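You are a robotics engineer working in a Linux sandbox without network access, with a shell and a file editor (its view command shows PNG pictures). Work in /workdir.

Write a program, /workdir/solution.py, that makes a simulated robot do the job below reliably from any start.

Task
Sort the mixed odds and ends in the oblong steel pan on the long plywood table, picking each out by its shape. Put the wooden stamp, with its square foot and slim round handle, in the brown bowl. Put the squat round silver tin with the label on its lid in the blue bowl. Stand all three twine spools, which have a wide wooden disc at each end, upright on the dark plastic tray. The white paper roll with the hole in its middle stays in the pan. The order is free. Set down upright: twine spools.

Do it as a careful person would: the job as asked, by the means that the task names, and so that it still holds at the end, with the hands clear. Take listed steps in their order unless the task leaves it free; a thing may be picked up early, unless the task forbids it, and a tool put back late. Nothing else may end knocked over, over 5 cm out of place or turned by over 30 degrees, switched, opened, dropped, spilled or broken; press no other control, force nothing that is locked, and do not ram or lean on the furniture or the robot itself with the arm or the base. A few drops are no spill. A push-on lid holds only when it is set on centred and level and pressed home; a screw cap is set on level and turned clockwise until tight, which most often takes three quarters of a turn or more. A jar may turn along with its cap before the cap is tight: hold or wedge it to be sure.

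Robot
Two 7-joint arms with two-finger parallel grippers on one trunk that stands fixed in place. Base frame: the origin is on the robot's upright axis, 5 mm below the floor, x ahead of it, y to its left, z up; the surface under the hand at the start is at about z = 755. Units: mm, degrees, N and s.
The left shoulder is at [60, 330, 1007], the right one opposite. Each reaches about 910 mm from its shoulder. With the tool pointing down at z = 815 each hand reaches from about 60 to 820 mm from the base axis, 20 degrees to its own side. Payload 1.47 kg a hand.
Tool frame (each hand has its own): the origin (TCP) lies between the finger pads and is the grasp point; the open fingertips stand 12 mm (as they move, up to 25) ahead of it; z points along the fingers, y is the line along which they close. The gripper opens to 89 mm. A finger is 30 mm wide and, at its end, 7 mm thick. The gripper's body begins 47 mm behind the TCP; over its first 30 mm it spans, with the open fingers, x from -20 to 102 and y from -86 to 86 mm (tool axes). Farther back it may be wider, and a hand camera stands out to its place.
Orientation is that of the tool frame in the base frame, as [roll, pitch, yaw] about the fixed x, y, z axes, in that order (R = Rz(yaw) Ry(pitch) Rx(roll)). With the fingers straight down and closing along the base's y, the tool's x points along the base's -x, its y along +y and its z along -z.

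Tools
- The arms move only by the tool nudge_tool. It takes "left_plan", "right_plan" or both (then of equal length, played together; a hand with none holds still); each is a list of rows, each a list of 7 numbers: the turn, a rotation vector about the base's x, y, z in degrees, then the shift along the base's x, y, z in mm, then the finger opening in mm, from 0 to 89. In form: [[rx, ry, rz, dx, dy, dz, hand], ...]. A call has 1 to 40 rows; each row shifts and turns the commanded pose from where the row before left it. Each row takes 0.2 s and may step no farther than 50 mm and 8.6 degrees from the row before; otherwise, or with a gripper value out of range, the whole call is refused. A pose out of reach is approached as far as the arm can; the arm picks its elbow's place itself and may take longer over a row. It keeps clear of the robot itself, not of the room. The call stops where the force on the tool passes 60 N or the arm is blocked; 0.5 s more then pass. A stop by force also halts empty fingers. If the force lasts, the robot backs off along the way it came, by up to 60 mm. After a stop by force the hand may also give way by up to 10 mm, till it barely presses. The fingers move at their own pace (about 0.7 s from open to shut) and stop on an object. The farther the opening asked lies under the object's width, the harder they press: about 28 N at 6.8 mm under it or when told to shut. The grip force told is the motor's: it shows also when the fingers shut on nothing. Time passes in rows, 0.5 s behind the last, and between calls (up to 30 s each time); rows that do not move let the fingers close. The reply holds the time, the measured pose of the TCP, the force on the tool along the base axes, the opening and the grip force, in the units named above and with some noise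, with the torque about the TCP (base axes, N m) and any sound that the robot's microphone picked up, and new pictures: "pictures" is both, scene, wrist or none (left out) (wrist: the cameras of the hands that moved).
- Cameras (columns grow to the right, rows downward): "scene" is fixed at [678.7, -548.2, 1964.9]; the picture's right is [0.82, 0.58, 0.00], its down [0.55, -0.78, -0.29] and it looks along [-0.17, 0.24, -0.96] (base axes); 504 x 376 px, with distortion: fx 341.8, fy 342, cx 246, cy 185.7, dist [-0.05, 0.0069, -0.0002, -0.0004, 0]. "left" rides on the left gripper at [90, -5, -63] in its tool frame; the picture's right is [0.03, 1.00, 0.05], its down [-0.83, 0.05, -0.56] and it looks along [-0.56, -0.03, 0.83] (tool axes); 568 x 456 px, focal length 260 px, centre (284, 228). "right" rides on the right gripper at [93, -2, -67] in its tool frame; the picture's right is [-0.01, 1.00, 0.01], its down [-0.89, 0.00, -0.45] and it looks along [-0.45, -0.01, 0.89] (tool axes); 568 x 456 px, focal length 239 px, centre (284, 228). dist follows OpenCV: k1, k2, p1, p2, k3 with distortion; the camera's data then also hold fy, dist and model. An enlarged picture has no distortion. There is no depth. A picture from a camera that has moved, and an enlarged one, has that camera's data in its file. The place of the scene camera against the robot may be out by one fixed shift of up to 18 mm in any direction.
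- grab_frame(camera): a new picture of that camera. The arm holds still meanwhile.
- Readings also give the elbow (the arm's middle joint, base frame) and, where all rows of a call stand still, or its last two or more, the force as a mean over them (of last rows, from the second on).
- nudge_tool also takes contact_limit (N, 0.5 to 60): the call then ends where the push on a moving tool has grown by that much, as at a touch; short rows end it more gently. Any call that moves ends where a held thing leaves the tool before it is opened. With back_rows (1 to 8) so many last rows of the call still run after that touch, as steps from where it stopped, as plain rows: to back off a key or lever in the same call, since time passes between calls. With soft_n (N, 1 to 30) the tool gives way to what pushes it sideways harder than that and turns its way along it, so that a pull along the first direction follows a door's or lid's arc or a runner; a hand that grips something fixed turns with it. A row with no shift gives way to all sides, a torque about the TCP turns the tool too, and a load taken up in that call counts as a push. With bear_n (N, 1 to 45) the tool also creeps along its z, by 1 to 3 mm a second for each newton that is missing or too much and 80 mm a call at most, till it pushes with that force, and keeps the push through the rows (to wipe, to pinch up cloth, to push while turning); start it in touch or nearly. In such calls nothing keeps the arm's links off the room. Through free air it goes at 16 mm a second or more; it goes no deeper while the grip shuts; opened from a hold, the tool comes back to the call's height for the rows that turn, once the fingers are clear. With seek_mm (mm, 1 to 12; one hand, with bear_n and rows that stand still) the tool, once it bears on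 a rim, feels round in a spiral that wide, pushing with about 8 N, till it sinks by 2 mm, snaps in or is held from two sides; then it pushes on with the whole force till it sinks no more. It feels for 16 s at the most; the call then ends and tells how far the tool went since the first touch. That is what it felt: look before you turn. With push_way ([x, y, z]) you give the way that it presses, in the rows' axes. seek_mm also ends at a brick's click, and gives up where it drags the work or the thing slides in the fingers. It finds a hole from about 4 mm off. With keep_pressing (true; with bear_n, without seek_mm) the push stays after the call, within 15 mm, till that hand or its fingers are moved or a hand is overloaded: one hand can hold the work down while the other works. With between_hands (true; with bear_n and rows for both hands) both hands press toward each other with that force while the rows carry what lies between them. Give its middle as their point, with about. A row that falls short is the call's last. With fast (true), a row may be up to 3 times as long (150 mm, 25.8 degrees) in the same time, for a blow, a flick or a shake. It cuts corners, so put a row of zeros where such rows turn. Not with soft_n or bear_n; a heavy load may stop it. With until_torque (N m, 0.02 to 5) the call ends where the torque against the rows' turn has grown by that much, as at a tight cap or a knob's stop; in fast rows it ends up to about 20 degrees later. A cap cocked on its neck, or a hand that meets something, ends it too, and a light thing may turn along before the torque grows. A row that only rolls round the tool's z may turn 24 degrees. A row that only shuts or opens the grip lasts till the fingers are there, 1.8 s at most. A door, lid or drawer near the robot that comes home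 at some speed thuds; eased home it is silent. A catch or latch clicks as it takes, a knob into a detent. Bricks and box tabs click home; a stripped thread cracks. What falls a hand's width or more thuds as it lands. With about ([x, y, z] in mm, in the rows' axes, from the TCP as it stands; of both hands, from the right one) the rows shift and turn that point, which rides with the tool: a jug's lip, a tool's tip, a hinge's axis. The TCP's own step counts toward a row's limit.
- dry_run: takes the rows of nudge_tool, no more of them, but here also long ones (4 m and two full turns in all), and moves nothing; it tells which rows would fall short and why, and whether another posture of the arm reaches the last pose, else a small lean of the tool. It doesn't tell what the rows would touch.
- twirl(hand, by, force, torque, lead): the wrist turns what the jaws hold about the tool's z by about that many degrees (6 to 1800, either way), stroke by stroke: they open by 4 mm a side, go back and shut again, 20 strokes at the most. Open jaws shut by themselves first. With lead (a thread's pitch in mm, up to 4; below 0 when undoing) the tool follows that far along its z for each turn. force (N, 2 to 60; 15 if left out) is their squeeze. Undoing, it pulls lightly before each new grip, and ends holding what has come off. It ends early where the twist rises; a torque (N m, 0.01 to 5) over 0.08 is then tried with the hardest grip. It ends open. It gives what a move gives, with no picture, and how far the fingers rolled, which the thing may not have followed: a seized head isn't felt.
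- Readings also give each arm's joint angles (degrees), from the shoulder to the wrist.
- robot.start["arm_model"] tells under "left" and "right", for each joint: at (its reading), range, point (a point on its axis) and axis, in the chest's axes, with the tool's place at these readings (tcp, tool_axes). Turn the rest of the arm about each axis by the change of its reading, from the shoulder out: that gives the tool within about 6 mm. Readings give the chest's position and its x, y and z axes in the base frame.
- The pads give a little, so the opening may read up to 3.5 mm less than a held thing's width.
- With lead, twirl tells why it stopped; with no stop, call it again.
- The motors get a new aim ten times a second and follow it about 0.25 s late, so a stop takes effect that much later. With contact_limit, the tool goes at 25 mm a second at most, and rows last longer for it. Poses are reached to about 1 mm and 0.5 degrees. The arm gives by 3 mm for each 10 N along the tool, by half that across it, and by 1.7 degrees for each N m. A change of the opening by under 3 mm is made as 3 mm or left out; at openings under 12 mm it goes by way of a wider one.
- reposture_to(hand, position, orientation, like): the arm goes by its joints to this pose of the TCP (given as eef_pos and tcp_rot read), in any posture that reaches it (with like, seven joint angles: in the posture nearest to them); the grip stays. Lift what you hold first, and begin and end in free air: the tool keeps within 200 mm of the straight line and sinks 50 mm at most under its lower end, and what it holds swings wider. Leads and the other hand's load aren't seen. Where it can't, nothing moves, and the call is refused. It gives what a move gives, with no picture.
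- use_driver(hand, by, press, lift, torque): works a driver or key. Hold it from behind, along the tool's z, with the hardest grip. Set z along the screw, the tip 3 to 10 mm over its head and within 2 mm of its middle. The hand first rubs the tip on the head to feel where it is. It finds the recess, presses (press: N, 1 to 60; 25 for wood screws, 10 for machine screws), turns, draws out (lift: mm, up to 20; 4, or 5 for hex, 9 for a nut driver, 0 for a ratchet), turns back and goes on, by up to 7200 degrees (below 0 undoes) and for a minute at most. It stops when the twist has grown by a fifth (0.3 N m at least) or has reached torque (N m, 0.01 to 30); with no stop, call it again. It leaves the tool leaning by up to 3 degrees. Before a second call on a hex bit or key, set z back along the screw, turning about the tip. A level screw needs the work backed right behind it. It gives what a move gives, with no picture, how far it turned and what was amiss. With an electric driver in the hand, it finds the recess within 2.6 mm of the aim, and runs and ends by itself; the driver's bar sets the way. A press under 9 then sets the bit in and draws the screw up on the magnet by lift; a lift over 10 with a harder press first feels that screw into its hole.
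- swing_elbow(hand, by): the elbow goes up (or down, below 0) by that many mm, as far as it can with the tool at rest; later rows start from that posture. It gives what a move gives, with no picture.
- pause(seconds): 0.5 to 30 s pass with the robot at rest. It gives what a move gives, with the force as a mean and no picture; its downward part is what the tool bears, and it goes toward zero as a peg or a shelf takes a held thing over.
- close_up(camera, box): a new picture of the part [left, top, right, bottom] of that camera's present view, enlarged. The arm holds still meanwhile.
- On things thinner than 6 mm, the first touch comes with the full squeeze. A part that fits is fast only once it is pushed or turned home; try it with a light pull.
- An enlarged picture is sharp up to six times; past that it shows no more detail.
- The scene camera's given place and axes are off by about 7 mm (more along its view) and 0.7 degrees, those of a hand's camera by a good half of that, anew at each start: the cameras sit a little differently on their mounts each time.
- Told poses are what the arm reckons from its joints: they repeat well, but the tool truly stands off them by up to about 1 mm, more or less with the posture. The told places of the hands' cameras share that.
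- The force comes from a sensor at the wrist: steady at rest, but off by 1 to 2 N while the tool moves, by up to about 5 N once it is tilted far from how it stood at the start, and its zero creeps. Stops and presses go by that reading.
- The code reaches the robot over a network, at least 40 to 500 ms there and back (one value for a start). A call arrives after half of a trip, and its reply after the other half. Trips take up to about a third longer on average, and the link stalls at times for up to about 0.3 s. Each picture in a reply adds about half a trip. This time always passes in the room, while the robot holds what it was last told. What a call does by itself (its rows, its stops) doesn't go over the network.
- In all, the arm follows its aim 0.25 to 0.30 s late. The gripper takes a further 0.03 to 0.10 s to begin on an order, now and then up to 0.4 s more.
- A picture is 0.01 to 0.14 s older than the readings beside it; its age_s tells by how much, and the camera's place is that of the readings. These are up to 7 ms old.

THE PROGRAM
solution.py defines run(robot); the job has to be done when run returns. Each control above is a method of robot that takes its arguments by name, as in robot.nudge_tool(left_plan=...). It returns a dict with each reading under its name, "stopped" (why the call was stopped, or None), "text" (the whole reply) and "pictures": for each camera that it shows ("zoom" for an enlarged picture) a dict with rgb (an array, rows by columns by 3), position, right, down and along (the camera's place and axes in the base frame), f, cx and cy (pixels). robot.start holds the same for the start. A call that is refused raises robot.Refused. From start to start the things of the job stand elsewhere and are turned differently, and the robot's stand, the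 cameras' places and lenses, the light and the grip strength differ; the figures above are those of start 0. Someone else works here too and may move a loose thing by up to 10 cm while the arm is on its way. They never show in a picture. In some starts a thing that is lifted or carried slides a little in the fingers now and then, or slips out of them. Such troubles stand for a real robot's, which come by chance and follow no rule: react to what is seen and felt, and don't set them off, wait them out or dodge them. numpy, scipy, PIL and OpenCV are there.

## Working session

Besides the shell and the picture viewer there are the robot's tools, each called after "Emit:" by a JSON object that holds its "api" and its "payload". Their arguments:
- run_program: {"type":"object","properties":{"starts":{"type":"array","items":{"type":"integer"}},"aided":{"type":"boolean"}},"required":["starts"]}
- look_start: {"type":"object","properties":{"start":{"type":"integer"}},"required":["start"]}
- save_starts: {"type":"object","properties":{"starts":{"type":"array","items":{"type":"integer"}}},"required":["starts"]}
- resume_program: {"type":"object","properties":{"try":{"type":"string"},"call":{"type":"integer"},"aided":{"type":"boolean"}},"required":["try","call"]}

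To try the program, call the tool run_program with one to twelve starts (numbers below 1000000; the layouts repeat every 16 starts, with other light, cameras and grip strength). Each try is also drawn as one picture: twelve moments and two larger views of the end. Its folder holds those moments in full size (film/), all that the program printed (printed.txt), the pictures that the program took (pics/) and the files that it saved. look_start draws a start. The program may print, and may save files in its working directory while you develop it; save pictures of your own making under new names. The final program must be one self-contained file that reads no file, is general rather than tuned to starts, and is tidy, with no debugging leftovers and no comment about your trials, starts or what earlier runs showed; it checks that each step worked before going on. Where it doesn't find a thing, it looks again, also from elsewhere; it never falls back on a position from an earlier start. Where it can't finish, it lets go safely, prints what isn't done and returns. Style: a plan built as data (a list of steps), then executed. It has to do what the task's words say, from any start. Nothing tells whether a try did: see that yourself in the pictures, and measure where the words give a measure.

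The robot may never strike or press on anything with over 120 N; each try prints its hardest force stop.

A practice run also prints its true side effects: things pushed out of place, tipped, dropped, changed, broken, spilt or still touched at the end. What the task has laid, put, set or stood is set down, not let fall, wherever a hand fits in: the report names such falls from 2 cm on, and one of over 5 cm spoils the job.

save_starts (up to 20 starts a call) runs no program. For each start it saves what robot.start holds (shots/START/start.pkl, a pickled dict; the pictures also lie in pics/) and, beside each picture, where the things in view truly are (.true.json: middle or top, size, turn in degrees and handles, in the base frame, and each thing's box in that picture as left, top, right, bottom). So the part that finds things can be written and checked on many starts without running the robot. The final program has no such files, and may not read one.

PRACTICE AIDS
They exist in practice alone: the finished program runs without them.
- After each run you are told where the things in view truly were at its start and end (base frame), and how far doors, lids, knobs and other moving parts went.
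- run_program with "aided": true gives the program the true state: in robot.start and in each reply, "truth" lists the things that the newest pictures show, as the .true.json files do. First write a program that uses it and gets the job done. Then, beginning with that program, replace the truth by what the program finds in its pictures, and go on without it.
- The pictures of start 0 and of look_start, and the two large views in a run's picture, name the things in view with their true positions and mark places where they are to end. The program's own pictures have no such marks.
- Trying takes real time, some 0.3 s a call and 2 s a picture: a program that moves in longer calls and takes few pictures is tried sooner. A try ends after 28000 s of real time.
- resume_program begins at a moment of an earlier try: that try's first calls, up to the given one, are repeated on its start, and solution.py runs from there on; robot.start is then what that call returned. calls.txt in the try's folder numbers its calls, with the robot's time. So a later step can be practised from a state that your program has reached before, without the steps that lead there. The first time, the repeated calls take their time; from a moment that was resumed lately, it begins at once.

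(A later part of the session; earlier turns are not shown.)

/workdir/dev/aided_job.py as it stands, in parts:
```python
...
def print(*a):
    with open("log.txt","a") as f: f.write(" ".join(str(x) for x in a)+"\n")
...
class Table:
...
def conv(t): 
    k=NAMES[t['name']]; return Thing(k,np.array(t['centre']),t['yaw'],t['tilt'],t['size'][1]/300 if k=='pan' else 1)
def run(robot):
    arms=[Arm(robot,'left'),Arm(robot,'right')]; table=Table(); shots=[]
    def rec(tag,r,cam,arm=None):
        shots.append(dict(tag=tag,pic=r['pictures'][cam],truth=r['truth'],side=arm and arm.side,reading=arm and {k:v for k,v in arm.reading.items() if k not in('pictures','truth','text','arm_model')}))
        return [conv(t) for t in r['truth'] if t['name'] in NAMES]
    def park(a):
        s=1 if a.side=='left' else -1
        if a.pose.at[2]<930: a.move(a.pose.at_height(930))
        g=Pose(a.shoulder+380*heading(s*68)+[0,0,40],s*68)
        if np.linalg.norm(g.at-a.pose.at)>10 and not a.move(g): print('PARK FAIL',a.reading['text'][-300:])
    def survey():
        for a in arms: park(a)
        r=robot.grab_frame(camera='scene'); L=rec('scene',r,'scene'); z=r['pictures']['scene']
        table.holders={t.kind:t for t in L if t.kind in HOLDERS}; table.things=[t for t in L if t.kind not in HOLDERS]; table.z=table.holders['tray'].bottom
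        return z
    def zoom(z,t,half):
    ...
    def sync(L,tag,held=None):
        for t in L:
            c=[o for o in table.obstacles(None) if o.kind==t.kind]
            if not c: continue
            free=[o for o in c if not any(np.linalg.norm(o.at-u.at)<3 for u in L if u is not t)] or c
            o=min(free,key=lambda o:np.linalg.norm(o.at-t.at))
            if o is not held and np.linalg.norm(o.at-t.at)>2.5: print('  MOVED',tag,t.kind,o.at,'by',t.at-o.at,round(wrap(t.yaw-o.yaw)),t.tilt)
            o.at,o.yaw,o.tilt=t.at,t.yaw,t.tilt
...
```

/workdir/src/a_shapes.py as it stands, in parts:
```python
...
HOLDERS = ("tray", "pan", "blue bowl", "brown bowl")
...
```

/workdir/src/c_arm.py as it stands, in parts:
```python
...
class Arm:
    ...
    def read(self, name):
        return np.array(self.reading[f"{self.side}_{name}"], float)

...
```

Emit:
{"api": "run_program", "payload": {"starts": [0,1,2,3,4,5,6,7,8,9,10,11], "aided": true}}

```text
start 0: the program crashed; ended at 17 s after 5 calls; force stops 0; side effects: none; picture: runs/007_start0/film.png
truly, at the start (base frame, mm): loyalty stamp middle [525.0, -220.0, 788.0], turned 152.0 degrees; curry bowl middle [836.0, 83.0, 783.0], turned -166.0 degrees; film tin middle [641.0, -218.0, 777.0], turned -62.0 degrees; rice bowl middle [271.0, -674.0, 783.0], turned -106.0 degrees; twine spool middle [600.0, -171.0, 781.0], turned 78.0 degrees; black serving tray middle [801.0, -459.0, 763.0], turned -59.0 degrees; twine spool middle [511.0, -342.0, 781.0], turned -28.0 degrees; twine spool middle [467.0, -305.0, 781.0], turned 7.0 degrees; label roll middle [573.0, -293.0, 779.0], turned -47.0 degrees; steel pan middle [549.0, -267.0, 789.0], turned -47.0 degrees
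truly, at the end (base frame, mm): loyalty stamp middle [525.0, -220.0, 788.0], turned 152.0 degrees; curry bowl middle [836.0, 83.0, 783.0], turned -166.0 degrees; film tin middle [641.0, -218.0, 777.0], turned -62.0 degrees; rice bowl middle [271.0, -674.0, 783.0], turned -106.0 degrees; twine spool middle [600.0, -171.0, 781.0], turned 78.0 degrees; black serving tray middle [801.0, -459.0, 763.0], turned -59.0 degrees; twine spool middle [511.0, -342.0, 781.0], turned -28.0 degrees; twine spool middle [467.0, -305.0, 781.0], turned 7.0 degrees
Traceback (most recent call last):
  File "solution.py", line 472, in run
    z=survey(); rec('zoom all',robot.close_up(camera='scene',box=[0,0,504,376]),'zoom'); zoom(z,table.holders['pan'],200)
                                                                                                ~~~~~~~~~~~~~^^^^^^^
KeyError: 'pan'

start 1: the program crashed; ended at 24 s after 6 calls; force stops 0; side effects: none; picture: runs/007_start1/film.png
truly, at the start (base frame, mm): loyalty stamp middle [493.0, -68.0, 783.0], turned 36.0 degrees; curry bowl middle [429.0, -339.0, 778.0], turned 48.0 degrees; film tin middle [574.0, 33.0, 771.0], turned 147.0 degrees; rice bowl middle [586.0, 264.0, 778.0], turned -123.0 degrees; twine spool middle [499.0, 44.0, 776.0], turned -75.0 degrees; black serving tray middle [840.0, -115.0, 758.0], turned 16.0 degrees; twine spool middle [538.0, -147.0, 776.0], turned 92.0 degrees; twine spool middle [474.0, -131.0, 776.0], turned -91.0 degrees; steel pan middle [523.0, -60.0, 783.0], turned -11.0 degrees; label roll middle [558.0, -67.0, 774.0], turned -11.0 degrees
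truly, at the end (base frame, mm): loyalty stamp middle [493.0, -68.0, 783.0], turned 36.0 degrees; curry bowl middle [429.0, -339.0, 778.0], turned 48.0 degrees; film tin middle [574.0, 33.0, 771.0], turned 147.0 degrees; rice bowl middle [586.0, 264.0, 778.0], turned -123.0 degrees; twine spool middle [499.0, 44.0, 776.0], turned -75.0 degrees; black serving tray middle [840.0, -115.0, 758.0], turned 16.0 degrees; twine spool middle [538.0, -147.0, 776.0], turned 92.0 degrees; twine spool middle [474.0, -131.0, 776.0], turned -91.0 degrees
Traceback (most recent call last):
  File "solution.py", line 472, in run
    z=survey(); rec('zoom all',robot.close_up(camera='scene',box=[0,0,504,376]),'zoom'); zoom(z,table.holders['pan'],200)
                                                                                                ~~~~~~~~~~~~~^^^^^^^
KeyError: 'pan'

start 2: the program crashed; ended at 17 s after 5 calls; force stops 0; side effects: none; picture: runs/007_start2/film.png
truly, at the start (base frame, mm): loyalty stamp middle [464.0, -259.0, 775.0], turned 174.0 degrees; curry bowl middle [716.0, 37.0, 771.0], turned -133.0 degrees; film tin middle [606.0, -255.0, 764.0], turned 98.0 degrees; rice bowl middle [361.0, -686.0, 771.0], turned -171.0 degrees; twine spool middle [537.0, -233.0, 768.0], turned 147.0 degrees; black serving tray middle [748.0, -560.0, 750.0], turned -25.0 degrees; twine spool middle [456.0, -399.0, 768.0], turned 20.0 degrees; twine spool middle [410.0, -341.0, 768.0], turned -155.0 degrees; label roll middle [519.0, -335.0, 766.0], turned -51.0 degrees; steel pan middle [496.0, -308.0, 775.0], turned -51.0 degrees
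truly, at the end (base frame, mm): loyalty stamp middle [464.0, -259.0, 775.0], turned 174.0 degrees; curry bowl middle [716.0, 37.0, 771.0], turned -133.0 degrees; film tin middle [606.0, -255.0, 764.0], turned 98.0 degrees; rice bowl middle [361.0, -686.0, 771.0], turned -171.0 degrees; twine spool middle [537.0, -233.0, 768.0], turned 147.0 degrees; black serving tray middle [748.0, -560.0, 750.0], turned -25.0 degrees; twine spool middle [456.0, -399.0, 768.0], turned 20.0 degrees; twine spool middle [410.0, -341.0, 768.0], turned -155.0 degrees
Traceback (most recent call last):
  File "solution.py", line 472, in run
    z=survey(); rec('zoom all',robot.close_up(camera='scene',box=[0,0,504,376]),'zoom'); zoom(z,table.holders['pan'],200)
                                                                                                ~~~~~~~~~~~~~^^^^^^^
KeyError: 'pan'

start 3: the program crashed; ended at 24 s after 6 calls; force stops 0; side effects: none; picture: runs/007_start3/film.png
truly, at the start (base frame, mm): loyalty stamp middle [510.0, 58.0, 777.0], turned 7.0 degrees; curry bowl middle [721.0, 355.0, 772.0], turned -163.0 degrees; film tin middle [601.0, 148.0, 765.0], turned -67.0 degrees; rice bowl middle [696.0, -293.0, 772.0], turned 167.0 degrees; twine spool middle [544.0, 159.0, 770.0], turned 73.0 degrees; black serving tray middle [841.0, 52.0, 752.0], turned -21.0 degrees; twine spool middle [550.0, -52.0, 770.0], turned -180.0 degrees; twine spool middle [492.0, -6.0, 770.0], turned 110.0 degrees; steel pan middle [545.0, 59.0, 774.0], turned -18.0 degrees; label roll middle [578.0, 49.0, 768.0], turned -18.0 degrees
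truly, at the end (base frame, mm): loyalty stamp middle [510.0, 58.0, 777.0], turned 7.0 degrees; curry bowl middle [721.0, 355.0, 772.0], turned -163.0 degrees; film tin middle [601.0, 148.0, 765.0], turned -67.0 degrees; rice bowl middle [696.0, -293.0, 772.0], turned 167.0 degrees; twine spool middle [544.0, 159.0, 770.0], turned 73.0 degrees; black serving tray middle [841.0, 52.0, 752.0], turned -21.0 degrees; twine spool middle [550.0, -52.0, 770.0], turned -180.0 degrees; twine spool middle [492.0, -6.0, 770.0], turned 110.0 degrees
Traceback (most recent call last):
  File "solution.py", line 472, in run
    z=survey(); rec('zoom all',robot.close_up(camera='scene',box=[0,0,504,376]),'zoom'); zoom(z,table.holders['pan'],200)
                                                                                                ~~~~~~~~~~~~~^^^^^^^
KeyError: 'pan'

start 4: the program crashed; ended at 17 s after 5 calls; force stops 0; side effects: none; picture: runs/007_start4/film.png
truly, at the start (base frame, mm): loyalty stamp middle [542.0, 205.0, 788.0], turned 108.0 degrees; curry bowl middle [739.0, -150.0, 784.0], turned -29.0 degrees; film tin middle [587.0, 289.0, 777.0], turned 38.0 degrees; rice bowl middle [550.0, 613.0, 784.0], turned 0.0 degrees; twine spool middle [531.0, 308.0, 781.0], turned 51.0 degrees; black serving tray middle [894.0, 203.0, 763.0], turned 27.0 degrees; twine spool middle [600.0, 125.0, 781.0], turned -66.0 degrees; twine spool middle [534.0, 119.0, 781.0], turned -164.0 degrees; steel pan middle [564.0, 222.0, 789.0], turned 1.0 degrees; label roll middle [599.0, 223.0, 779.0], turned 1.0 degrees
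truly, at the end (base frame, mm): loyalty stamp middle [542.0, 205.0, 788.0], turned 108.0 degrees; curry bowl middle [739.0, -150.0, 784.0], turned -29.0 degrees; film tin middle [587.0, 289.0, 777.0], turned 38.0 degrees; rice bowl middle [550.0, 613.0, 784.0], turned 0.0 degrees; twine spool middle [531.0, 308.0, 781.0], turned 51.0 degrees; black serving tray middle [894.0, 203.0, 763.0], turned 27.0 degrees; twine spool middle [600.0, 125.0, 781.0], turned -66.0 degrees; twine spool middle [534.0, 119.0, 781.0], turned -164.0 degrees
Traceback (most recent call last):
  File "solution.py", line 472, in run
    z=survey(); rec('zoom all',robot.close_up(camera='scene',box=[0,0,504,376]),'zoom'); zoom(z,table.holders['pan'],200)
                                                                                                ~~~~~~~~~~~~~^^^^^^^
KeyError: 'pan'

start 5: the program crashed; ended at 23 s after 6 calls; force stops 0; side effects: none; picture: runs/007_start5/film.png
truly, at the start (base frame, mm): loyalty stamp middle [441.0, 52.0, 786.0], turned 108.0 degrees; curry bowl middle [587.0, -331.0, 781.0], turned 55.0 degrees; film tin middle [511.0, 167.0, 774.0], turned 48.0 degrees; rice bowl middle [498.0, 536.0, 781.0], turned 53.0 degrees; twine spool middle [438.0, 162.0, 779.0], turned -86.0 degrees; black serving tray middle [780.0, 178.0, 761.0], turned -168.0 degrees; twine spool middle [523.0, -21.0, 779.0], turned -48.0 degrees; twine spool middle [453.0, -38.0, 779.0], turned -97.0 degrees; steel pan middle [483.0, 62.0, 785.0], turned 5.0 degrees; label roll middle [518.0, 65.0, 777.0], turned 5.0 degrees
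truly, at the end (base frame, mm): loyalty stamp middle [441.0, 52.0, 786.0], turned 108.0 degrees; curry bowl middle [587.0, -331.0, 781.0], turned 55.0 degrees; film tin middle [511.0, 167.0, 774.0], turned 48.0 degrees; rice bowl middle [498.0, 536.0, 781.0], turned 53.0 degrees; twine spool middle [438.0, 162.0, 779.0], turned -86.0 degrees; black serving tray middle [780.0, 178.0, 761.0], turned -168.0 degrees; twine spool middle [523.0, -21.0, 779.0], turned -48.0 degrees; twine spool middle [453.0, -38.0, 779.0], turned -97.0 degrees
Traceback (most recent call last):
  File "solution.py", line 472, in run
    z=survey(); rec('zoom all',robot.close_up(camera='scene',box=[0,0,504,376]),'zoom'); zoom(z,table.holders['pan'],200)
                                                                                                ~~~~~~~~~~~~~^^^^^^^
KeyError: 'pan'

start 6: the program crashed; ended at 17 s after 5 calls; force stops 0; side effects: none; picture: runs/007_start6/film.png
truly, at the start (base frame, mm): loyalty stamp middle [443.0, -300.0, 776.0], turned -28.0 degrees; curry bowl middle [722.0, -12.0, 771.0], turned -133.0 degrees; film tin middle [593.0, -297.0, 764.0], turned -175.0 degrees; rice bowl middle [363.0, -696.0, 771.0], turned 48.0 degrees; twine spool middle [534.0, -255.0, 769.0], turned -17.0 degrees; black serving tray middle [743.0, -580.0, 751.0], turned -62.0 degrees; twine spool middle [439.0, -414.0, 769.0], turned 21.0 degrees; twine spool middle [389.0, -358.0, 769.0], turned 91.0 degrees; label roll middle [513.0, -355.0, 767.0], turned -53.0 degrees; steel pan middle [492.0, -327.0, 777.0], turned -53.0 degrees
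truly, at the end (base frame, mm): loyalty stamp middle [443.0, -300.0, 776.0], turned -28.0 degrees; curry bowl middle [722.0, -12.0, 771.0], turned -133.0 degrees; film tin middle [593.0, -297.0, 764.0], turned -175.0 degrees; rice bowl middle [363.0, -696.0, 771.0], turned 48.0 degrees; twine spool middle [534.0, -255.0, 769.0], turned -17.0 degrees; black serving tray middle [743.0, -580.0, 751.0], turned -62.0 degrees; twine spool middle [439.0, -414.0, 769.0], turned 21.0 degrees; twine spool middle [389.0, -358.0, 769.0], turned 91.0 degrees
Traceback (most recent call last):
  File "solution.py", line 472, in run
    z=survey(); rec('zoom all',robot.close_up(camera='scene',box=[0,0,504,376]),'zoom'); zoom(z,table.holders['pan'],200)
                                                                                                ~~~~~~~~~~~~~^^^^^^^
KeyError: 'pan'

start 7: the program crashed; ended at 24 s after 6 calls; force stops 0; side effects: none; picture: runs/007_start7/film.png
truly, at the start (base frame, mm): loyalty stamp middle [476.0, 46.0, 787.0], turned 85.0 degrees; curry bowl middle [620.0, -361.0, 783.0], turned -122.0 degrees; film tin middle [535.0, 136.0, 776.0], turned 32.0 degrees; rice bowl middle [411.0, 432.0, 783.0], turned -112.0 degrees; twine spool middle [478.0, 113.0, 780.0], turned 168.0 degrees; black serving tray middle [857.0, -9.0, 763.0], turned 19.0 degrees; twine spool middle [567.0, -47.0, 780.0], turned 85.0 degrees; twine spool middle [495.0, -75.0, 780.0], turned 50.0 degrees; steel pan middle [515.0, 30.0, 785.0], turned 8.0 degrees; label roll middle [549.0, 35.0, 778.0], turned 8.0 degrees
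truly, at the end (base frame, mm): loyalty stamp middle [476.0, 46.0, 787.0], turned 85.0 degrees; curry bowl middle [620.0, -361.0, 783.0], turned -122.0 degrees; film tin middle [535.0, 136.0, 776.0], turned 32.0 degrees; rice bowl middle [411.0, 432.0, 783.0], turned -112.0 degrees; twine spool middle [478.0, 113.0, 780.0], turned 168.0 degrees; black serving tray middle [857.0, -9.0, 763.0], turned 19.0 degrees; twine spool middle [567.0, -47.0, 780.0], turned 85.0 degrees; twine spool middle [495.0, -75.0, 780.0], turned 50.0 degrees
Traceback (most recent call last):
  File "solution.py", line 472, in run
    z=survey(); rec('zoom all',robot.close_up(camera='scene',box=[0,0,504,376]),'zoom'); zoom(z,table.holders['pan'],200)
                                                                                                ~~~~~~~~~~~~~^^^^^^^
KeyError: 'pan'

start 8: the program crashed; ended at 25 s after 6 calls; force stops 0; side effects: none; picture: runs/007_start8/film.png
truly, at the start (base frame, mm): loyalty stamp middle [425.0, 25.0, 777.0], turned 166.0 degrees; curry bowl middle [491.0, -365.0, 772.0], turned 140.0 degrees; film tin middle [503.0, 73.0, 765.0], turned 165.0 degrees; rice bowl middle [487.0, 436.0, 772.0], turned -172.0 degrees; twine spool middle [419.0, 103.0, 770.0], turned -106.0 degrees; black serving tray middle [827.0, -43.0, 752.0], turned -161.0 degrees; twine spool middle [506.0, -87.0, 770.0], turned -51.0 degrees; twine spool middle [427.0, -95.0, 770.0], turned 18.0 degrees; label roll middle [497.0, 4.0, 768.0], turned 1.0 degrees; steel pan middle [462.0, 4.0, 774.0], turned 1.0 degrees
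truly, at the end (base frame, mm): loyalty stamp middle [425.0, 25.0, 777.0], turned 166.0 degrees; curry bowl middle [491.0, -365.0, 772.0], turned 140.0 degrees; film tin middle [503.0, 73.0, 765.0], turned 165.0 degrees; rice bowl middle [487.0, 436.0, 772.0], turned -172.0 degrees; twine spool middle [419.0, 103.0, 770.0], turned -106.0 degrees; black serving tray middle [827.0, -43.0, 752.0], turned -161.0 degrees; twine spool middle [506.0, -87.0, 770.0], turned -51.0 degrees; twine spool middle [427.0, -95.0, 770.0], turned 18.0 degrees
Traceback (most recent call last):
  File "solution.py", line 472, in run
    z=survey(); rec('zoom all',robot.close_up(camera='scene',box=[0,0,504,376]),'zoom'); zoom(z,table.holders['pan'],200)
                                                                                                ~~~~~~~~~~~~~^^^^^^^
KeyError: 'pan'

start 9: the program crashed; ended at 23 s after 6 calls; force stops 0; side effects: none; picture: runs/007_start9/film.png
truly, at the start (base frame, mm): loyalty stamp middle [471.0, 76.0, 788.0], turned -113.0 degrees; curry bowl middle [453.0, 353.0, 783.0], turned 23.0 degrees; film tin middle [520.0, 208.0, 776.0], turned 95.0 degrees; rice bowl middle [701.0, -286.0, 783.0], turned 15.0 degrees; twine spool middle [457.0, 194.0, 781.0], turned 118.0 degrees; black serving tray middle [809.0, 92.0, 763.0], turned -170.0 degrees; twine spool middle [559.0, 31.0, 781.0], turned 176.0 degrees; twine spool middle [491.0, 21.0, 781.0], turned 104.0 degrees; steel pan middle [512.0, 101.0, 786.0], turned 10.0 degrees; label roll middle [546.0, 108.0, 779.0], turned 10.0 degrees
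truly, at the end (base frame, mm): loyalty stamp middle [471.0, 76.0, 788.0], turned -113.0 degrees; curry bowl middle [453.0, 353.0, 783.0], turned 23.0 degrees; film tin middle [520.0, 208.0, 776.0], turned 95.0 degrees; rice bowl middle [701.0, -286.0, 783.0], turned 15.0 degrees; twine spool middle [457.0, 194.0, 781.0], turned 118.0 degrees; black serving tray middle [809.0, 92.0, 763.0], turned -170.0 degrees; twine spool middle [559.0, 31.0, 781.0], turned 176.0 degrees; twine spool middle [491.0, 21.0, 781.0], turned 104.0 degrees
Traceback (most recent call last):
  File "solution.py", line 472, in run
    z=survey(); rec('zoom all',robot.close_up(camera='scene',box=[0,0,504,376]),'zoom'); zoom(z,table.holders['pan'],200)
                                                                                                ~~~~~~~~~~~~~^^^^^^^
KeyError: 'pan'

start 10: the program crashed; ended at 17 s after 5 calls; force stops 0; side effects: none; picture: runs/007_start10/film.png
truly, at the start (base frame, mm): loyalty stamp middle [497.0, 154.0, 786.0], turned -103.0 degrees; curry bowl middle [500.0, -235.0, 781.0], turned -126.0 degrees; film tin middle [540.0, 292.0, 774.0], turned 19.0 degrees; rice bowl middle [695.0, 544.0, 781.0], turned -147.0 degrees; twine spool middle [479.0, 275.0, 779.0], turned -77.0 degrees; black serving tray middle [825.0, 207.0, 761.0], turned -18.0 degrees; twine spool middle [569.0, 90.0, 779.0], turned -62.0 degrees; twine spool middle [484.0, 82.0, 779.0], turned -56.0 degrees; steel pan middle [518.0, 179.0, 787.0], turned 1.0 degrees; label roll middle [553.0, 179.0, 777.0], turned 1.0 degrees
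truly, at the end (base frame, mm): loyalty stamp middle [497.0, 154.0, 786.0], turned -103.0 degrees; curry bowl middle [500.0, -235.0, 781.0], turned -126.0 degrees; film tin middle [540.0, 292.0, 774.0], turned 19.0 degrees; rice bowl middle [695.0, 544.0, 781.0], turned -147.0 degrees; twine spool middle [479.0, 275.0, 779.0], turned -77.0 degrees; black serving tray middle [825.0, 207.0, 761.0], turned -18.0 degrees; twine spool middle [569.0, 90.0, 779.0], turned -62.0 degrees; twine spool middle [484.0, 82.0, 779.0], turned -56.0 degrees
Traceback (most recent call last):
  File "solution.py", line 472, in run
    z=survey(); rec('zoom all',robot.close_up(camera='scene',box=[0,0,504,376]),'zoom'); zoom(z,table.holders['pan'],200)
                                                                                                ~~~~~~~~~~~~~^^^^^^^
KeyError: 'pan'

start 11: the program crashed; ended at 24 s after 6 calls; force stops 0; side effects: none; picture: runs/007_start11/film.png
truly, at the start (base frame, mm): loyalty stamp middle [483.0, 83.0, 780.0], turned 177.0 degrees; curry bowl middle [585.0, 530.0, 775.0], turned -91.0 degrees; film tin middle [532.0, 192.0, 768.0], turned 46.0 degrees; rice bowl middle [517.0, -324.0, 775.0], turned -91.0 degrees; twine spool middle [450.0, 173.0, 773.0], turned -107.0 degrees; black serving tray middle [832.0, 101.0, 755.0], turned 98.0 degrees; twine spool middle [557.0, 1.0, 773.0], turned 174.0 degrees; twine spool middle [472.0, -6.0, 773.0], turned 8.0 degrees; steel pan middle [505.0, 80.0, 779.0], turned 6.0 degrees; label roll middle [540.0, 84.0, 771.0], turned 6.0 degrees
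truly, at the end (base frame, mm): loyalty stamp middle [483.0, 83.0, 780.0], turned 177.0 degrees; curry bowl middle [585.0, 530.0, 775.0], turned -91.0 degrees; film tin middle [532.0, 192.0, 768.0], turned 46.0 degrees; rice bowl middle [517.0, -324.0, 775.0], turned -91.0 degrees; twine spool middle [450.0, 173.0, 773.0], turned -107.0 degrees; black serving tray middle [832.0, 101.0, 755.0], turned 98.0 degrees; twine spool middle [557.0, 1.0, 773.0], turned 174.0 degrees; twine spool middle [472.0, -6.0, 773.0], turned 8.0 degrees
Traceback (most recent call last):
  File "solution.py", line 472, in run
    z=survey(); rec('zoom all',robot.close_up(camera='scene',box=[0,0,504,376]),'zoom'); zoom(z,table.holders['pan'],200)
                                                                                                ~~~~~~~~~~~~~^^^^^^^
KeyError: 'pan'
```

```bash
cd /workdir; python3 - <<'E'
s=open('dev/aided_job.py').read()
s=s.replace("""        table.holders={t.kind:t for t in L if t.kind in HOLDERS}; table.things=[t for t in L if t.kind not in HOLDERS]; table.z=table.holders['tray'].bottom
        return z""","""        if not table.holders:
            L=[conv(t) for t in robot.start['truth']]
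            table.holders={t.kind:t for t in L if t.kind in HOLDERS}; table.things=[t for t in L if t.kind not in HOLDERS]; table.z=table.holders['tray'].bottom
        sync(L,'survey')
        return z""")
s=s.replace("shots=[]\n","shots=[dict(tag='start',pic=robot.start['pictures']['scene'],truth=robot.start['truth'],side=None,reading=None)]\n")
open('dev/aided_job.py','w').write(s)
E
cat src/a_shapes.py src/c_arm.py src/d_plan.py dev/aided_job.py > solution.py; cat runs/007*/log.txt; rm -rf runs/007*
```

```text
cat: 'runs/007*/log.txt': No such file or directory
```

Emit:
{"api": "run_program", "payload": {"starts": [3], "aided": true}}

```text
start 3: the program ran to its end; ended at 278 s after 133 calls; force stops 0; side effects: none; picture: runs/008_start3/film.png
truly, at the start (base frame, mm): loyalty stamp middle [510.0, 58.0, 777.0], turned 7.0 degrees; curry bowl middle [721.0, 355.0, 772.0], turned -163.0 degrees; film tin middle [601.0, 148.0, 765.0], turned -67.0 degrees; rice bowl middle [696.0, -293.0, 772.0], turned 167.0 degrees; twine spool middle [544.0, 159.0, 770.0], turned 73.0 degrees; black serving tray middle [841.0, 52.0, 752.0], turned -21.0 degrees; twine spool middle [550.0, -52.0, 770.0], turned -180.0 degrees; twine spool middle [492.0, -6.0, 770.0], turned 110.0 degrees; steel pan middle [545.0, 59.0, 774.0], turned -18.0 degrees; label roll middle [578.0, 49.0, 768.0], turned -18.0 degrees
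truly, at the end (base frame, mm): loyalty stamp middle [721.0, 355.0, 778.0], turned 41.0 degrees; curry bowl middle [721.0, 355.0, 772.0], turned -163.0 degrees; film tin middle [697.0, -294.0, 766.0], turned -122.0 degrees; rice bowl middle [696.0, -293.0, 772.0], turned 168.0 degrees; twine spool middle [769.0, 59.0, 770.0], turned 36.0 degrees; black serving tray middle [841.0, 52.0, 752.0], turned -21.0 degrees; twine spool middle [800.0, 142.0, 770.0], turned -122.0 degrees; twine spool middle [716.0, -51.0, 770.0], turned 124.0 degrees
```

```bash
cd /workdir; cat runs/008*/log.txt
```

```text
stamp left lean 0 tw 0 open 43.0 merit 10.0 -0.0 cpu 3.9
    lift [0, 0, 2] t0 w25.2; carry [-1, 1, 0] t0 w25.2; low [0, 0, 2] t0 w25.2; set [0, 0, 1] t0 w25.2; dz 1.7 free False; after [0. 0. 0.] t0
spool right lean 8 tw -24 open 62.0 merit 9.6 -0.8 cpu 3.1
    lift [0, 1, 1] t0 w43.2; carry [0, 0, 0] t0 w43.2; low [0, 2, 1] t0 w43.2; set [-1, 1, 0] t0 w43.2; dz 0.5 free False; after [-1.  0.  0.] t0
spool left lean 16 tw 36 open 53.0 merit 5.8 -1.2 cpu 2.7
    lift [0, 0, 0] t0 w43.9; carry [0, 0, 0] t0 w43.9; low [0, 0, 0] t0 w43.9; set [0, 0, 0] t0 w43.9; dz 0.6 free False; after [0. 0. 0.] t0
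tin right lean 8 tw 12 open 62.0 merit 8.2 -0.4 cpu 1.5
    lift [0, 1, 1] t0 w50.1; carry [0, 1, 1] t0 w49.7; low [0, 1, 0] t0 w49.7; set [0, 1, 1] t0 w49.7; dz 1.7 free False; after [0. 0. 0.] t0
spool left lean 16 tw -36 open 50.0 merit 2.3 -1.2 cpu 1.1
    lift [-1, 0, 0] t0 w42.4; carry [-2, -1, 5] t0 w41.6; low [-2, 0, 5] t0 w41.6; set [-2, 0, 5] t0 w41.6; dz 5.4 free False; after [0. 0. 0.] t0
left: []
```

Emit:
{"api": "run_program", "payload": {"starts": [0,16,1,2,4,7,8,9,13], "aided": true}}

```text
start 0: the program ran to its end; ended at 203 s after 127 calls; force stops 0; side effects: none; picture: runs/009_start0/film.png
truly, at the start (base frame, mm): loyalty stamp middle [525.0, -220.0, 788.0], turned 152.0 degrees; curry bowl middle [836.0, 83.0, 783.0], turned -166.0 degrees; film tin middle [641.0, -218.0, 777.0], turned -62.0 degrees; rice bowl middle [271.0, -674.0, 783.0], turned -106.0 degrees; twine spool middle [600.0, -171.0, 781.0], turned 78.0 degrees; black serving tray middle [801.0, -459.0, 763.0], turned -59.0 degrees; twine spool middle [511.0, -342.0, 781.0], turned -28.0 degrees; twine spool middle [467.0, -305.0, 781.0], turned 7.0 degrees; label roll middle [573.0, -293.0, 779.0], turned -47.0 degrees; steel pan middle [549.0, -267.0, 789.0], turned -47.0 degrees
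truly, at the end (base frame, mm): loyalty stamp middle [838.0, 83.0, 789.0], turned -176.0 degrees; curry bowl middle [836.0, 83.0, 783.0], turned -166.0 degrees; film tin middle [272.0, -674.0, 777.0], turned -119.0 degrees; rice bowl middle [271.0, -674.0, 783.0], turned -106.0 degrees; twine spool middle [732.0, -420.0, 781.0], turned -18.0 degrees; black serving tray middle [801.0, -459.0, 763.0], turned -59.0 degrees; twine spool middle [654.0, -466.0, 781.0], turned -37.0 degrees; twine spool middle [700.0, -543.0, 781.0], turned -16.0 degrees

start 16: the program ran to its end; ended at 202 s after 127 calls; force stops 0; side effects: none; picture: runs/009_start16/film.png
truly, at the start (base frame, mm): loyalty stamp middle [525.0, -220.0, 788.0], turned 152.0 degrees; curry bowl middle [836.0, 83.0, 783.0], turned -166.0 degrees; film tin middle [641.0, -218.0, 777.0], turned -62.0 degrees; rice bowl middle [271.0, -674.0, 783.0], turned -106.0 degrees; twine spool middle [600.0, -171.0, 781.0], turned 78.0 degrees; black serving tray middle [801.0, -459.0, 763.0], turned -59.0 degrees; twine spool middle [511.0, -342.0, 781.0], turned -28.0 degrees; twine spool middle [467.0, -305.0, 781.0], turned 7.0 degrees; steel pan middle [549.0, -267.0, 789.0], turned -47.0 degrees; label roll middle [573.0, -293.0, 779.0], turned -47.0 degrees
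truly, at the end (base frame, mm): loyalty stamp middle [837.0, 83.0, 789.0], turned -177.0 degrees; curry bowl middle [836.0, 83.0, 783.0], turned -166.0 degrees; film tin middle [271.0, -674.0, 777.0], turned -119.0 degrees; rice bowl middle [271.0, -674.0, 783.0], turned -106.0 degrees; twine spool middle [731.0, -420.0, 781.0], turned -18.0 degrees; black serving tray middle [801.0, -459.0, 763.0], turned -59.0 degrees; twine spool middle [654.0, -466.0, 781.0], turned -34.0 degrees; twine spool middle [701.0, -544.0, 781.0], turned -15.0 degrees

start 1: the program ran to its end; ended at 243 s after 129 calls; force stops 0; side effects: none; picture: runs/009_start1/film.png
truly, at the start (base frame, mm): loyalty stamp middle [493.0, -68.0, 783.0], turned 36.0 degrees; curry bowl middle [429.0, -339.0, 778.0], turned 48.0 degrees; film tin middle [574.0, 33.0, 771.0], turned 147.0 degrees; rice bowl middle [586.0, 264.0, 778.0], turned -123.0 degrees; twine spool middle [499.0, 44.0, 776.0], turned -75.0 degrees; black serving tray middle [840.0, -115.0, 758.0], turned 16.0 degrees; twine spool middle [538.0, -147.0, 776.0], turned 92.0 degrees; twine spool middle [474.0, -131.0, 776.0], turned -91.0 degrees; steel pan middle [523.0, -60.0, 783.0], turned -11.0 degrees; label roll middle [558.0, -67.0, 774.0], turned -11.0 degrees
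truly, at the end (base frame, mm): loyalty stamp middle [429.0, -339.0, 784.0], turned 4.0 degrees; curry bowl middle [429.0, -339.0, 778.0], turned 48.0 degrees; film tin middle [586.0, 265.0, 772.0], turned 104.0 degrees; rice bowl middle [585.0, 264.0, 778.0], turned -123.0 degrees; twine spool middle [745.0, -38.0, 776.0], turned -56.0 degrees; black serving tray middle [840.0, -115.0, 758.0], turned 16.0 degrees; twine spool middle [770.0, -124.0, 776.0], turned 88.0 degrees; twine spool middle [795.0, -212.0, 776.0], turned -90.0 degrees

start 2: the program ran to its end; ended at 205 s after 136 calls; force stops 0; side effects: none; picture: runs/009_start2/film.png
truly, at the start (base frame, mm): loyalty stamp middle [464.0, -259.0, 775.0], turned 174.0 degrees; curry bowl middle [716.0, 37.0, 771.0], turned -133.0 degrees; film tin middle [606.0, -255.0, 764.0], turned 98.0 degrees; rice bowl middle [361.0, -686.0, 771.0], turned -171.0 degrees; twine spool middle [537.0, -233.0, 768.0], turned 147.0 degrees; black serving tray middle [748.0, -560.0, 750.0], turned -25.0 degrees; twine spool middle [456.0, -399.0, 768.0], turned 20.0 degrees; twine spool middle [410.0, -341.0, 768.0], turned -155.0 degrees; label roll middle [519.0, -335.0, 766.0], turned -51.0 degrees; steel pan middle [496.0, -308.0, 775.0], turned -51.0 degrees
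truly, at the end (base frame, mm): loyalty stamp middle [717.0, 38.0, 776.0], turned -160.0 degrees; curry bowl middle [716.0, 37.0, 771.0], turned -133.0 degrees; film tin middle [361.0, -686.0, 765.0], turned 11.0 degrees; rice bowl middle [362.0, -686.0, 771.0], turned -171.0 degrees; twine spool middle [689.0, -521.0, 768.0], turned 142.0 degrees; black serving tray middle [748.0, -560.0, 750.0], turned -25.0 degrees; twine spool middle [727.0, -440.0, 768.0], turned 15.0 degrees; twine spool middle [650.0, -602.0, 768.0], turned -178.0 degrees

start 4: the program ran to its end; ended at 209 s after 128 calls; force stops 0; side effects: none; picture: runs/009_start4/film.png
truly, at the start (base frame, mm): loyalty stamp middle [542.0, 205.0, 788.0], turned 108.0 degrees; curry bowl middle [739.0, -150.0, 784.0], turned -29.0 degrees; film tin middle [587.0, 289.0, 777.0], turned 38.0 degrees; rice bowl middle [550.0, 613.0, 784.0], turned 0.0 degrees; twine spool middle [531.0, 308.0, 781.0], turned 51.0 degrees; black serving tray middle [894.0, 203.0, 763.0], turned 27.0 degrees; twine spool middle [600.0, 125.0, 781.0], turned -66.0 degrees; twine spool middle [534.0, 119.0, 781.0], turned -164.0 degrees; steel pan middle [564.0, 222.0, 789.0], turned 1.0 degrees; label roll middle [599.0, 223.0, 779.0], turned 1.0 degrees
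truly, at the end (base frame, mm): loyalty stamp middle [738.0, -151.0, 789.0], turned 81.0 degrees; curry bowl middle [739.0, -150.0, 784.0], turned -29.0 degrees; film tin middle [551.0, 613.0, 778.0], turned 109.0 degrees; rice bowl middle [550.0, 613.0, 784.0], turned 0.0 degrees; twine spool middle [774.0, 287.0, 781.0], turned 50.0 degrees; black serving tray middle [894.0, 203.0, 763.0], turned 27.0 degrees; twine spool middle [805.0, 203.0, 781.0], turned -48.0 degrees; twine spool middle [852.0, 328.0, 781.0], turned -44.0 degrees

start 7: the program ran to its end; ended at 246 s after 127 calls; force stops 0; side effects: none; picture: runs/009_start7/film.png
truly, at the start (base frame, mm): loyalty stamp middle [476.0, 46.0, 787.0], turned 85.0 degrees; curry bowl middle [620.0, -361.0, 783.0], turned -122.0 degrees; film tin middle [535.0, 136.0, 776.0], turned 32.0 degrees; rice bowl middle [411.0, 432.0, 783.0], turned -112.0 degrees; twine spool middle [478.0, 113.0, 780.0], turned 168.0 degrees; black serving tray middle [857.0, -9.0, 763.0], turned 19.0 degrees; twine spool middle [567.0, -47.0, 780.0], turned 85.0 degrees; twine spool middle [495.0, -75.0, 780.0], turned 50.0 degrees; steel pan middle [515.0, 30.0, 785.0], turned 8.0 degrees; label roll middle [549.0, 35.0, 778.0], turned 8.0 degrees
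truly, at the end (base frame, mm): loyalty stamp middle [620.0, -363.0, 789.0], turned 42.0 degrees; curry bowl middle [620.0, -361.0, 783.0], turned -122.0 degrees; film tin middle [411.0, 432.0, 777.0], turned 1.0 degrees; rice bowl middle [412.0, 433.0, 783.0], turned -112.0 degrees; twine spool middle [774.0, 14.0, 781.0], turned 106.0 degrees; black serving tray middle [857.0, -10.0, 763.0], turned 19.0 degrees; twine spool middle [736.0, 97.0, 781.0], turned 60.0 degrees; twine spool middle [823.0, 116.0, 781.0], turned 164.0 degrees

start 8: the program ran to its end; ended at 309 s after 143 calls; force stops 0; side effects: none; picture: runs/009_start8/film.png
truly, at the start (base frame, mm): loyalty stamp middle [425.0, 25.0, 777.0], turned 166.0 degrees; curry bowl middle [491.0, -365.0, 772.0], turned 140.0 degrees; film tin middle [503.0, 73.0, 765.0], turned 165.0 degrees; rice bowl middle [487.0, 436.0, 772.0], turned -172.0 degrees; twine spool middle [419.0, 103.0, 770.0], turned -106.0 degrees; black serving tray middle [827.0, -43.0, 752.0], turned -161.0 degrees; twine spool middle [506.0, -87.0, 770.0], turned -51.0 degrees; twine spool middle [427.0, -95.0, 770.0], turned 18.0 degrees; label roll middle [497.0, 4.0, 768.0], turned 1.0 degrees; steel pan middle [462.0, 4.0, 774.0], turned 1.0 degrees
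truly, at the end (base frame, mm): loyalty stamp middle [492.0, -366.0, 778.0], turned 124.0 degrees; curry bowl middle [492.0, -364.0, 772.0], turned 140.0 degrees; film tin middle [488.0, 435.0, 766.0], turned 155.0 degrees; rice bowl middle [488.0, 436.0, 772.0], turned -172.0 degrees; twine spool middle [796.0, -169.0, 770.0], turned 123.0 degrees; black serving tray middle [827.0, -43.0, 752.0], turned -161.0 degrees; twine spool middle [719.0, 57.0, 770.0], turned 5.0 degrees; twine spool middle [768.0, -84.0, 770.0], turned -7.0 degrees

start 9: the program ran to its end; ended at 213 s after 127 calls; force stops 0; side effects: none; picture: runs/009_start9/film.png
truly, at the start (base frame, mm): loyalty stamp middle [471.0, 76.0, 788.0], turned -113.0 degrees; curry bowl middle [453.0, 353.0, 783.0], turned 23.0 degrees; film tin middle [520.0, 208.0, 776.0], turned 95.0 degrees; rice bowl middle [701.0, -286.0, 783.0], turned 15.0 degrees; twine spool middle [457.0, 194.0, 781.0], turned 118.0 degrees; black serving tray middle [809.0, 92.0, 763.0], turned -170.0 degrees; twine spool middle [559.0, 31.0, 781.0], turned 176.0 degrees; twine spool middle [491.0, 21.0, 781.0], turned 104.0 degrees; steel pan middle [512.0, 101.0, 786.0], turned 10.0 degrees; label roll middle [546.0, 108.0, 779.0], turned 10.0 degrees
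truly, at the end (base frame, mm): loyalty stamp middle [453.0, 352.0, 789.0], turned -96.0 degrees; curry bowl middle [454.0, 353.0, 783.0], turned 23.0 degrees; film tin middle [702.0, -288.0, 777.0], turned 31.0 degrees; rice bowl middle [701.0, -287.0, 783.0], turned 15.0 degrees; twine spool middle [763.0, -50.0, 781.0], turned -3.0 degrees; black serving tray middle [809.0, 92.0, 763.0], turned -170.0 degrees; twine spool middle [718.0, 207.0, 781.0], turned -178.0 degrees; twine spool middle [734.0, 119.0, 781.0], turned 98.0 degrees

start 13: the program ran to its end; ended at 250 s after 131 calls; force stops 0; side effects: none; picture: runs/009_start13/film.png
truly, at the start (base frame, mm): loyalty stamp middle [481.0, 155.0, 779.0], turned 36.0 degrees; curry bowl middle [453.0, 609.0, 774.0], turned -171.0 degrees; film tin middle [580.0, 207.0, 767.0], turned 169.0 degrees; rice bowl middle [398.0, -177.0, 774.0], turned 108.0 degrees; twine spool middle [511.0, 235.0, 772.0], turned 73.0 degrees; black serving tray middle [866.0, 113.0, 753.0], turned 59.0 degrees; twine spool middle [512.0, 17.0, 772.0], turned -37.0 degrees; twine spool middle [445.0, 49.0, 772.0], turned 63.0 degrees; label roll middle [543.0, 116.0, 770.0], turned -19.0 degrees; steel pan middle [509.0, 128.0, 779.0], turned -19.0 degrees
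truly, at the end (base frame, mm): loyalty stamp middle [453.0, 608.0, 779.0], turned 84.0 degrees; curry bowl middle [454.0, 610.0, 774.0], turned -171.0 degrees; film tin middle [397.0, -177.0, 768.0], turned 87.0 degrees; rice bowl middle [398.0, -177.0, 774.0], turned 109.0 degrees; twine spool middle [764.0, 197.0, 771.0], turned 52.0 degrees; black serving tray middle [866.0, 113.0, 753.0], turned 59.0 degrees; twine spool middle [809.0, 113.0, 771.0], turned -6.0 degrees; twine spool middle [719.0, 119.0, 771.0], turned 100.0 degrees
```

```bash
cd /workdir; cat > dev/brief.py <<'E'
import sys,re,glob
for f in sorted(glob.glob(sys.argv[1]+'/log.txt')):
    print('==',f)
    for l in open(f):
        l=l.rstrip()
        if l.startswith('    lift') and 'set [' in l:
            m=re.search(r'set (\[.*?\] t\d+).*dz (\S+) free (\w+); after (.*)',l); print(' ->',m.group(1),'dz',m.group(2),m.group(3)[0],m.group(4))
        elif l.startswith(' ') or l.startswith('left'): print('\n'+l[:200])
        else: print(re.sub(r' tw.*merit| cpu.*','',l),end='')
E
python3 dev/brief.py 'runs/009*' | grep -v '^$'
```

```text
== runs/009_start0/log.txt
spool right lean 0 10.0 -0.0 -> [0, 0, 0] t0 dz 0.0 F [0. 0. 0.] t0
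spool right lean 0 10.0 -0.0 -> [0, -1, 0] t0 dz -0.5 F [0. 0. 0.] t0
tin right lean 0 8.9 -0.0 -> [0, -1, 1] t0 dz 1.3 F [0. 0. 0.] t0
spool right lean 0 9.0 -0.0 -> [1, 0, 0] t0 dz 0.2 F [0. 0. 0.] t0
stamp left lean 32 8.4 -2.0 -> [1, -1, 1] t1 dz 0.9 F [0. 0. 0.] t0
left: []
== runs/009_start1/log.txt
stamp right lean 0 10.0 -0.0 -> [0, 0, 0] t0 dz 1.2 F [0. 0. 0.] t0
tin left lean 8 9.0 -0.4 -> [0, 0, 0] t0 dz 0.5 F [0. 1. 0.] t0
spool right lean 16 9.2 -0.8 -> [0, 0, 0] t0 dz -0.1 F [0. 0. 0.] t0
spool right lean 16 9.2 -0.8 -> [0, -1, 0] t0 dz 0.2 F [ 0. -1.  0.] t0
spool right lean 16 8.4 -0.8 -> [0, -1, 0] t0 dz 0.2 F [0. 0. 0.] t0
left: []
== runs/009_start13/log.txt
stamp left lean 0 10.0 -0.0 -> [0, 0, 0] t1 dz 2.2 F [ 0.  0. -1.] t0
spool left lean 0 10.0 -0.3 -> [0, 0, 0] t0 dz 0.7 F [ 0.  0. -1.] t0
spool left lean 8 9.1 -0.4 -> [-1, 0, 0] t0 dz 0.9 F [ 0.  0. -1.] t0
tin left lean 0 8.6 -0.0
  STOP lift stopped in row 5 (left hand): the held thing left the tool; the commanded pose is now the measured one [580.2 207.  877.7]
    lift [-2, -9, 88] t0 w0.0
  LOST [('tin', array([581., 216., 767.]), 0)]
tin left lean 8 7.8 -0.4 -> [0, 0, 1] t0 dz 2.2 F [-1.  0.  0.] t0
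spool left lean 24 7.7 -1.2 -> [1, 0, 0] t0 dz 0.9 F [ 0.  0. -1.] t0
left: []
== runs/009_start16/log.txt
spool right lean 0 10.0 -0.0 -> [0, 0, 0] t0 dz 0.3 F [0. 0. 0.] t0
spool right lean 0 10.0 -0.0 -> [1, 0, 0] t0 dz -0.3 F [0. 0. 0.] t0
tin right lean 0 8.9 -0.0 -> [0, 0, 1] t0 dz 1.8 F [0. 0. 0.] t0
spool right lean 0 9.0 -0.0 -> [0, 0, 0] t0 dz -0.3 F [0. 0. 0.] t0
stamp left lean 32 8.4 -2.0 -> [0, 0, 0] t0 dz 1.2 F [0. 0. 0.] t0
left: []
== runs/009_start2/log.txt
spool right lean 0 10.0 -0.0 -> [-1, 0, 1] t0 dz 0.8 F [0. 0. 0.] t0
spool right lean 0 10.0 -0.0 -> [0, 0, 0] t0 dz 0.0 F [0. 0. 0.] t0
spool right lean 0 10.0 -0.0
  STOP down stopped in row 11 (right hand): the force on the tool changed by as much as was asked; the commanded pose now  [ 455.9 -398.4  810.8]
  MOVED down spool [ 456. -399.  768.] by [-2. 56.  0.] 3 0
spool right lean 0 10.0 -0.0 -> [0, 0, 1] t0 dz 0.7 F [0. 0. 0.] t0
stamp left lean 8 9.3 -0.4 -> [0, 0, 0] t0 dz 1.0 F [0. 1. 0.] t0
tin right lean 0 8.7 -0.0 -> [-1, 0, 0] t0 dz 1.6 F [0. 0. 0.] t0
left: []
== runs/009_start4/log.txt
tin left lean 0 9.9 -0.0 -> [0, 1, 0] t0 dz 1.6 F [0. 0. 0.] t0
spool left lean 8 9.6 -0.4 -> [1, 0, -1] t0 dz -0.9 F [0. 0. 0.] t0
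stamp right lean 8 9.5 -0.4 -> [0, 0, -1] t1 dz 1.4 F [-1. -1. -1.] t0
spool left lean 16 9.2 -1.4 -> [0, 0, 0] t0 dz -0.1 F [0. 0. 0.] t0
spool left lean 24 8.1 -2.0 -> [-1, 0, 0] t0 dz 0.6 F [0. 0. 0.] t0
left: []
== runs/009_start7/log.txt
stamp right lean 0 10.0 -0.0 -> [0, 2, -2] t3 dz 0.3 F [ 0.  0. -1.] t0
spool left lean 8 9.5 -0.8 -> [0, 0, -2] t1 dz -1.5 F [0. 0. 0.] t0
spool left lean 24 7.8 -1.2 -> [1, 0, 0] t0 dz -0.5 F [0. 0. 0.] t0
tin left lean 0 4.7 -0.0 -> [0, 0, 6] t0 dz 6.8 F [0. 0. 0.] t0
spool left lean 24 4.4 -1.7 -> [-1, 0, -1] t0 dz -0.7 F [0. 0. 0.] t0
left: []
== runs/009_start8/log.txt
stamp right lean 0 10.0 -0.0 -> [1, 0, 0] t1 dz 1.2 F [ 0. -1.  0.] t0
tin left lean 0 7.0 -0.0 -> [0, 0, 0] t0 dz 0.8 F [ 1. -1.  0.] t0
spool left lean 0 8.1 -1.1
  STOP lift stopped in row 5 (left hand): the held thing left the tool; the commanded pose is now the measured one [503.4 -85.4 880.2]
    lift [-10, 10, 89] t0 w15.3
  LOST [('spool', array([419., 103., 770.]), 0), ('spool', array([493., -92., 770.]), 0), ('spool', array([427., -95., 770.]), 0)]
spool left lean 8 8.5 -0.4 -> [0, 1, 1] t0 dz 1.1 F [0. 0. 0.] t0
spool right lean 16 4.2 -0.8 -> [0, -1, 1] t0 dz 0.6 F [0. 0. 0.] t0
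spool right lean 16 2.6 -0.8 -> [-1, -1, 0] t0 dz 0.0 F [0. 0. 0.] t0
left: []
== runs/009_start9/log.txt
spool left lean 0 10.0 -0.0 -> [0, 0, 1] t0 dz 0.6 F [0. 0. 0.] t0
stamp left lean 0 8.9 -0.0 -> [-1, 1, 0] t0 dz 0.8 F [0. 0. 0.] t0
spool left lean 8 9.6 -0.4 -> [0, 0, 0] t0 dz 0.4 F [0. 0. 0.] t0
tin right lean 8 7.2 -0.4 -> [0, 1, 0] t0 dz 0.7 F [ 0. -1.  0.] t0
spool right lean 16 6.1 -0.9 -> [-1, 1, 1] t1 dz 1.6 F [0. 0. 0.] t0
left: []
```

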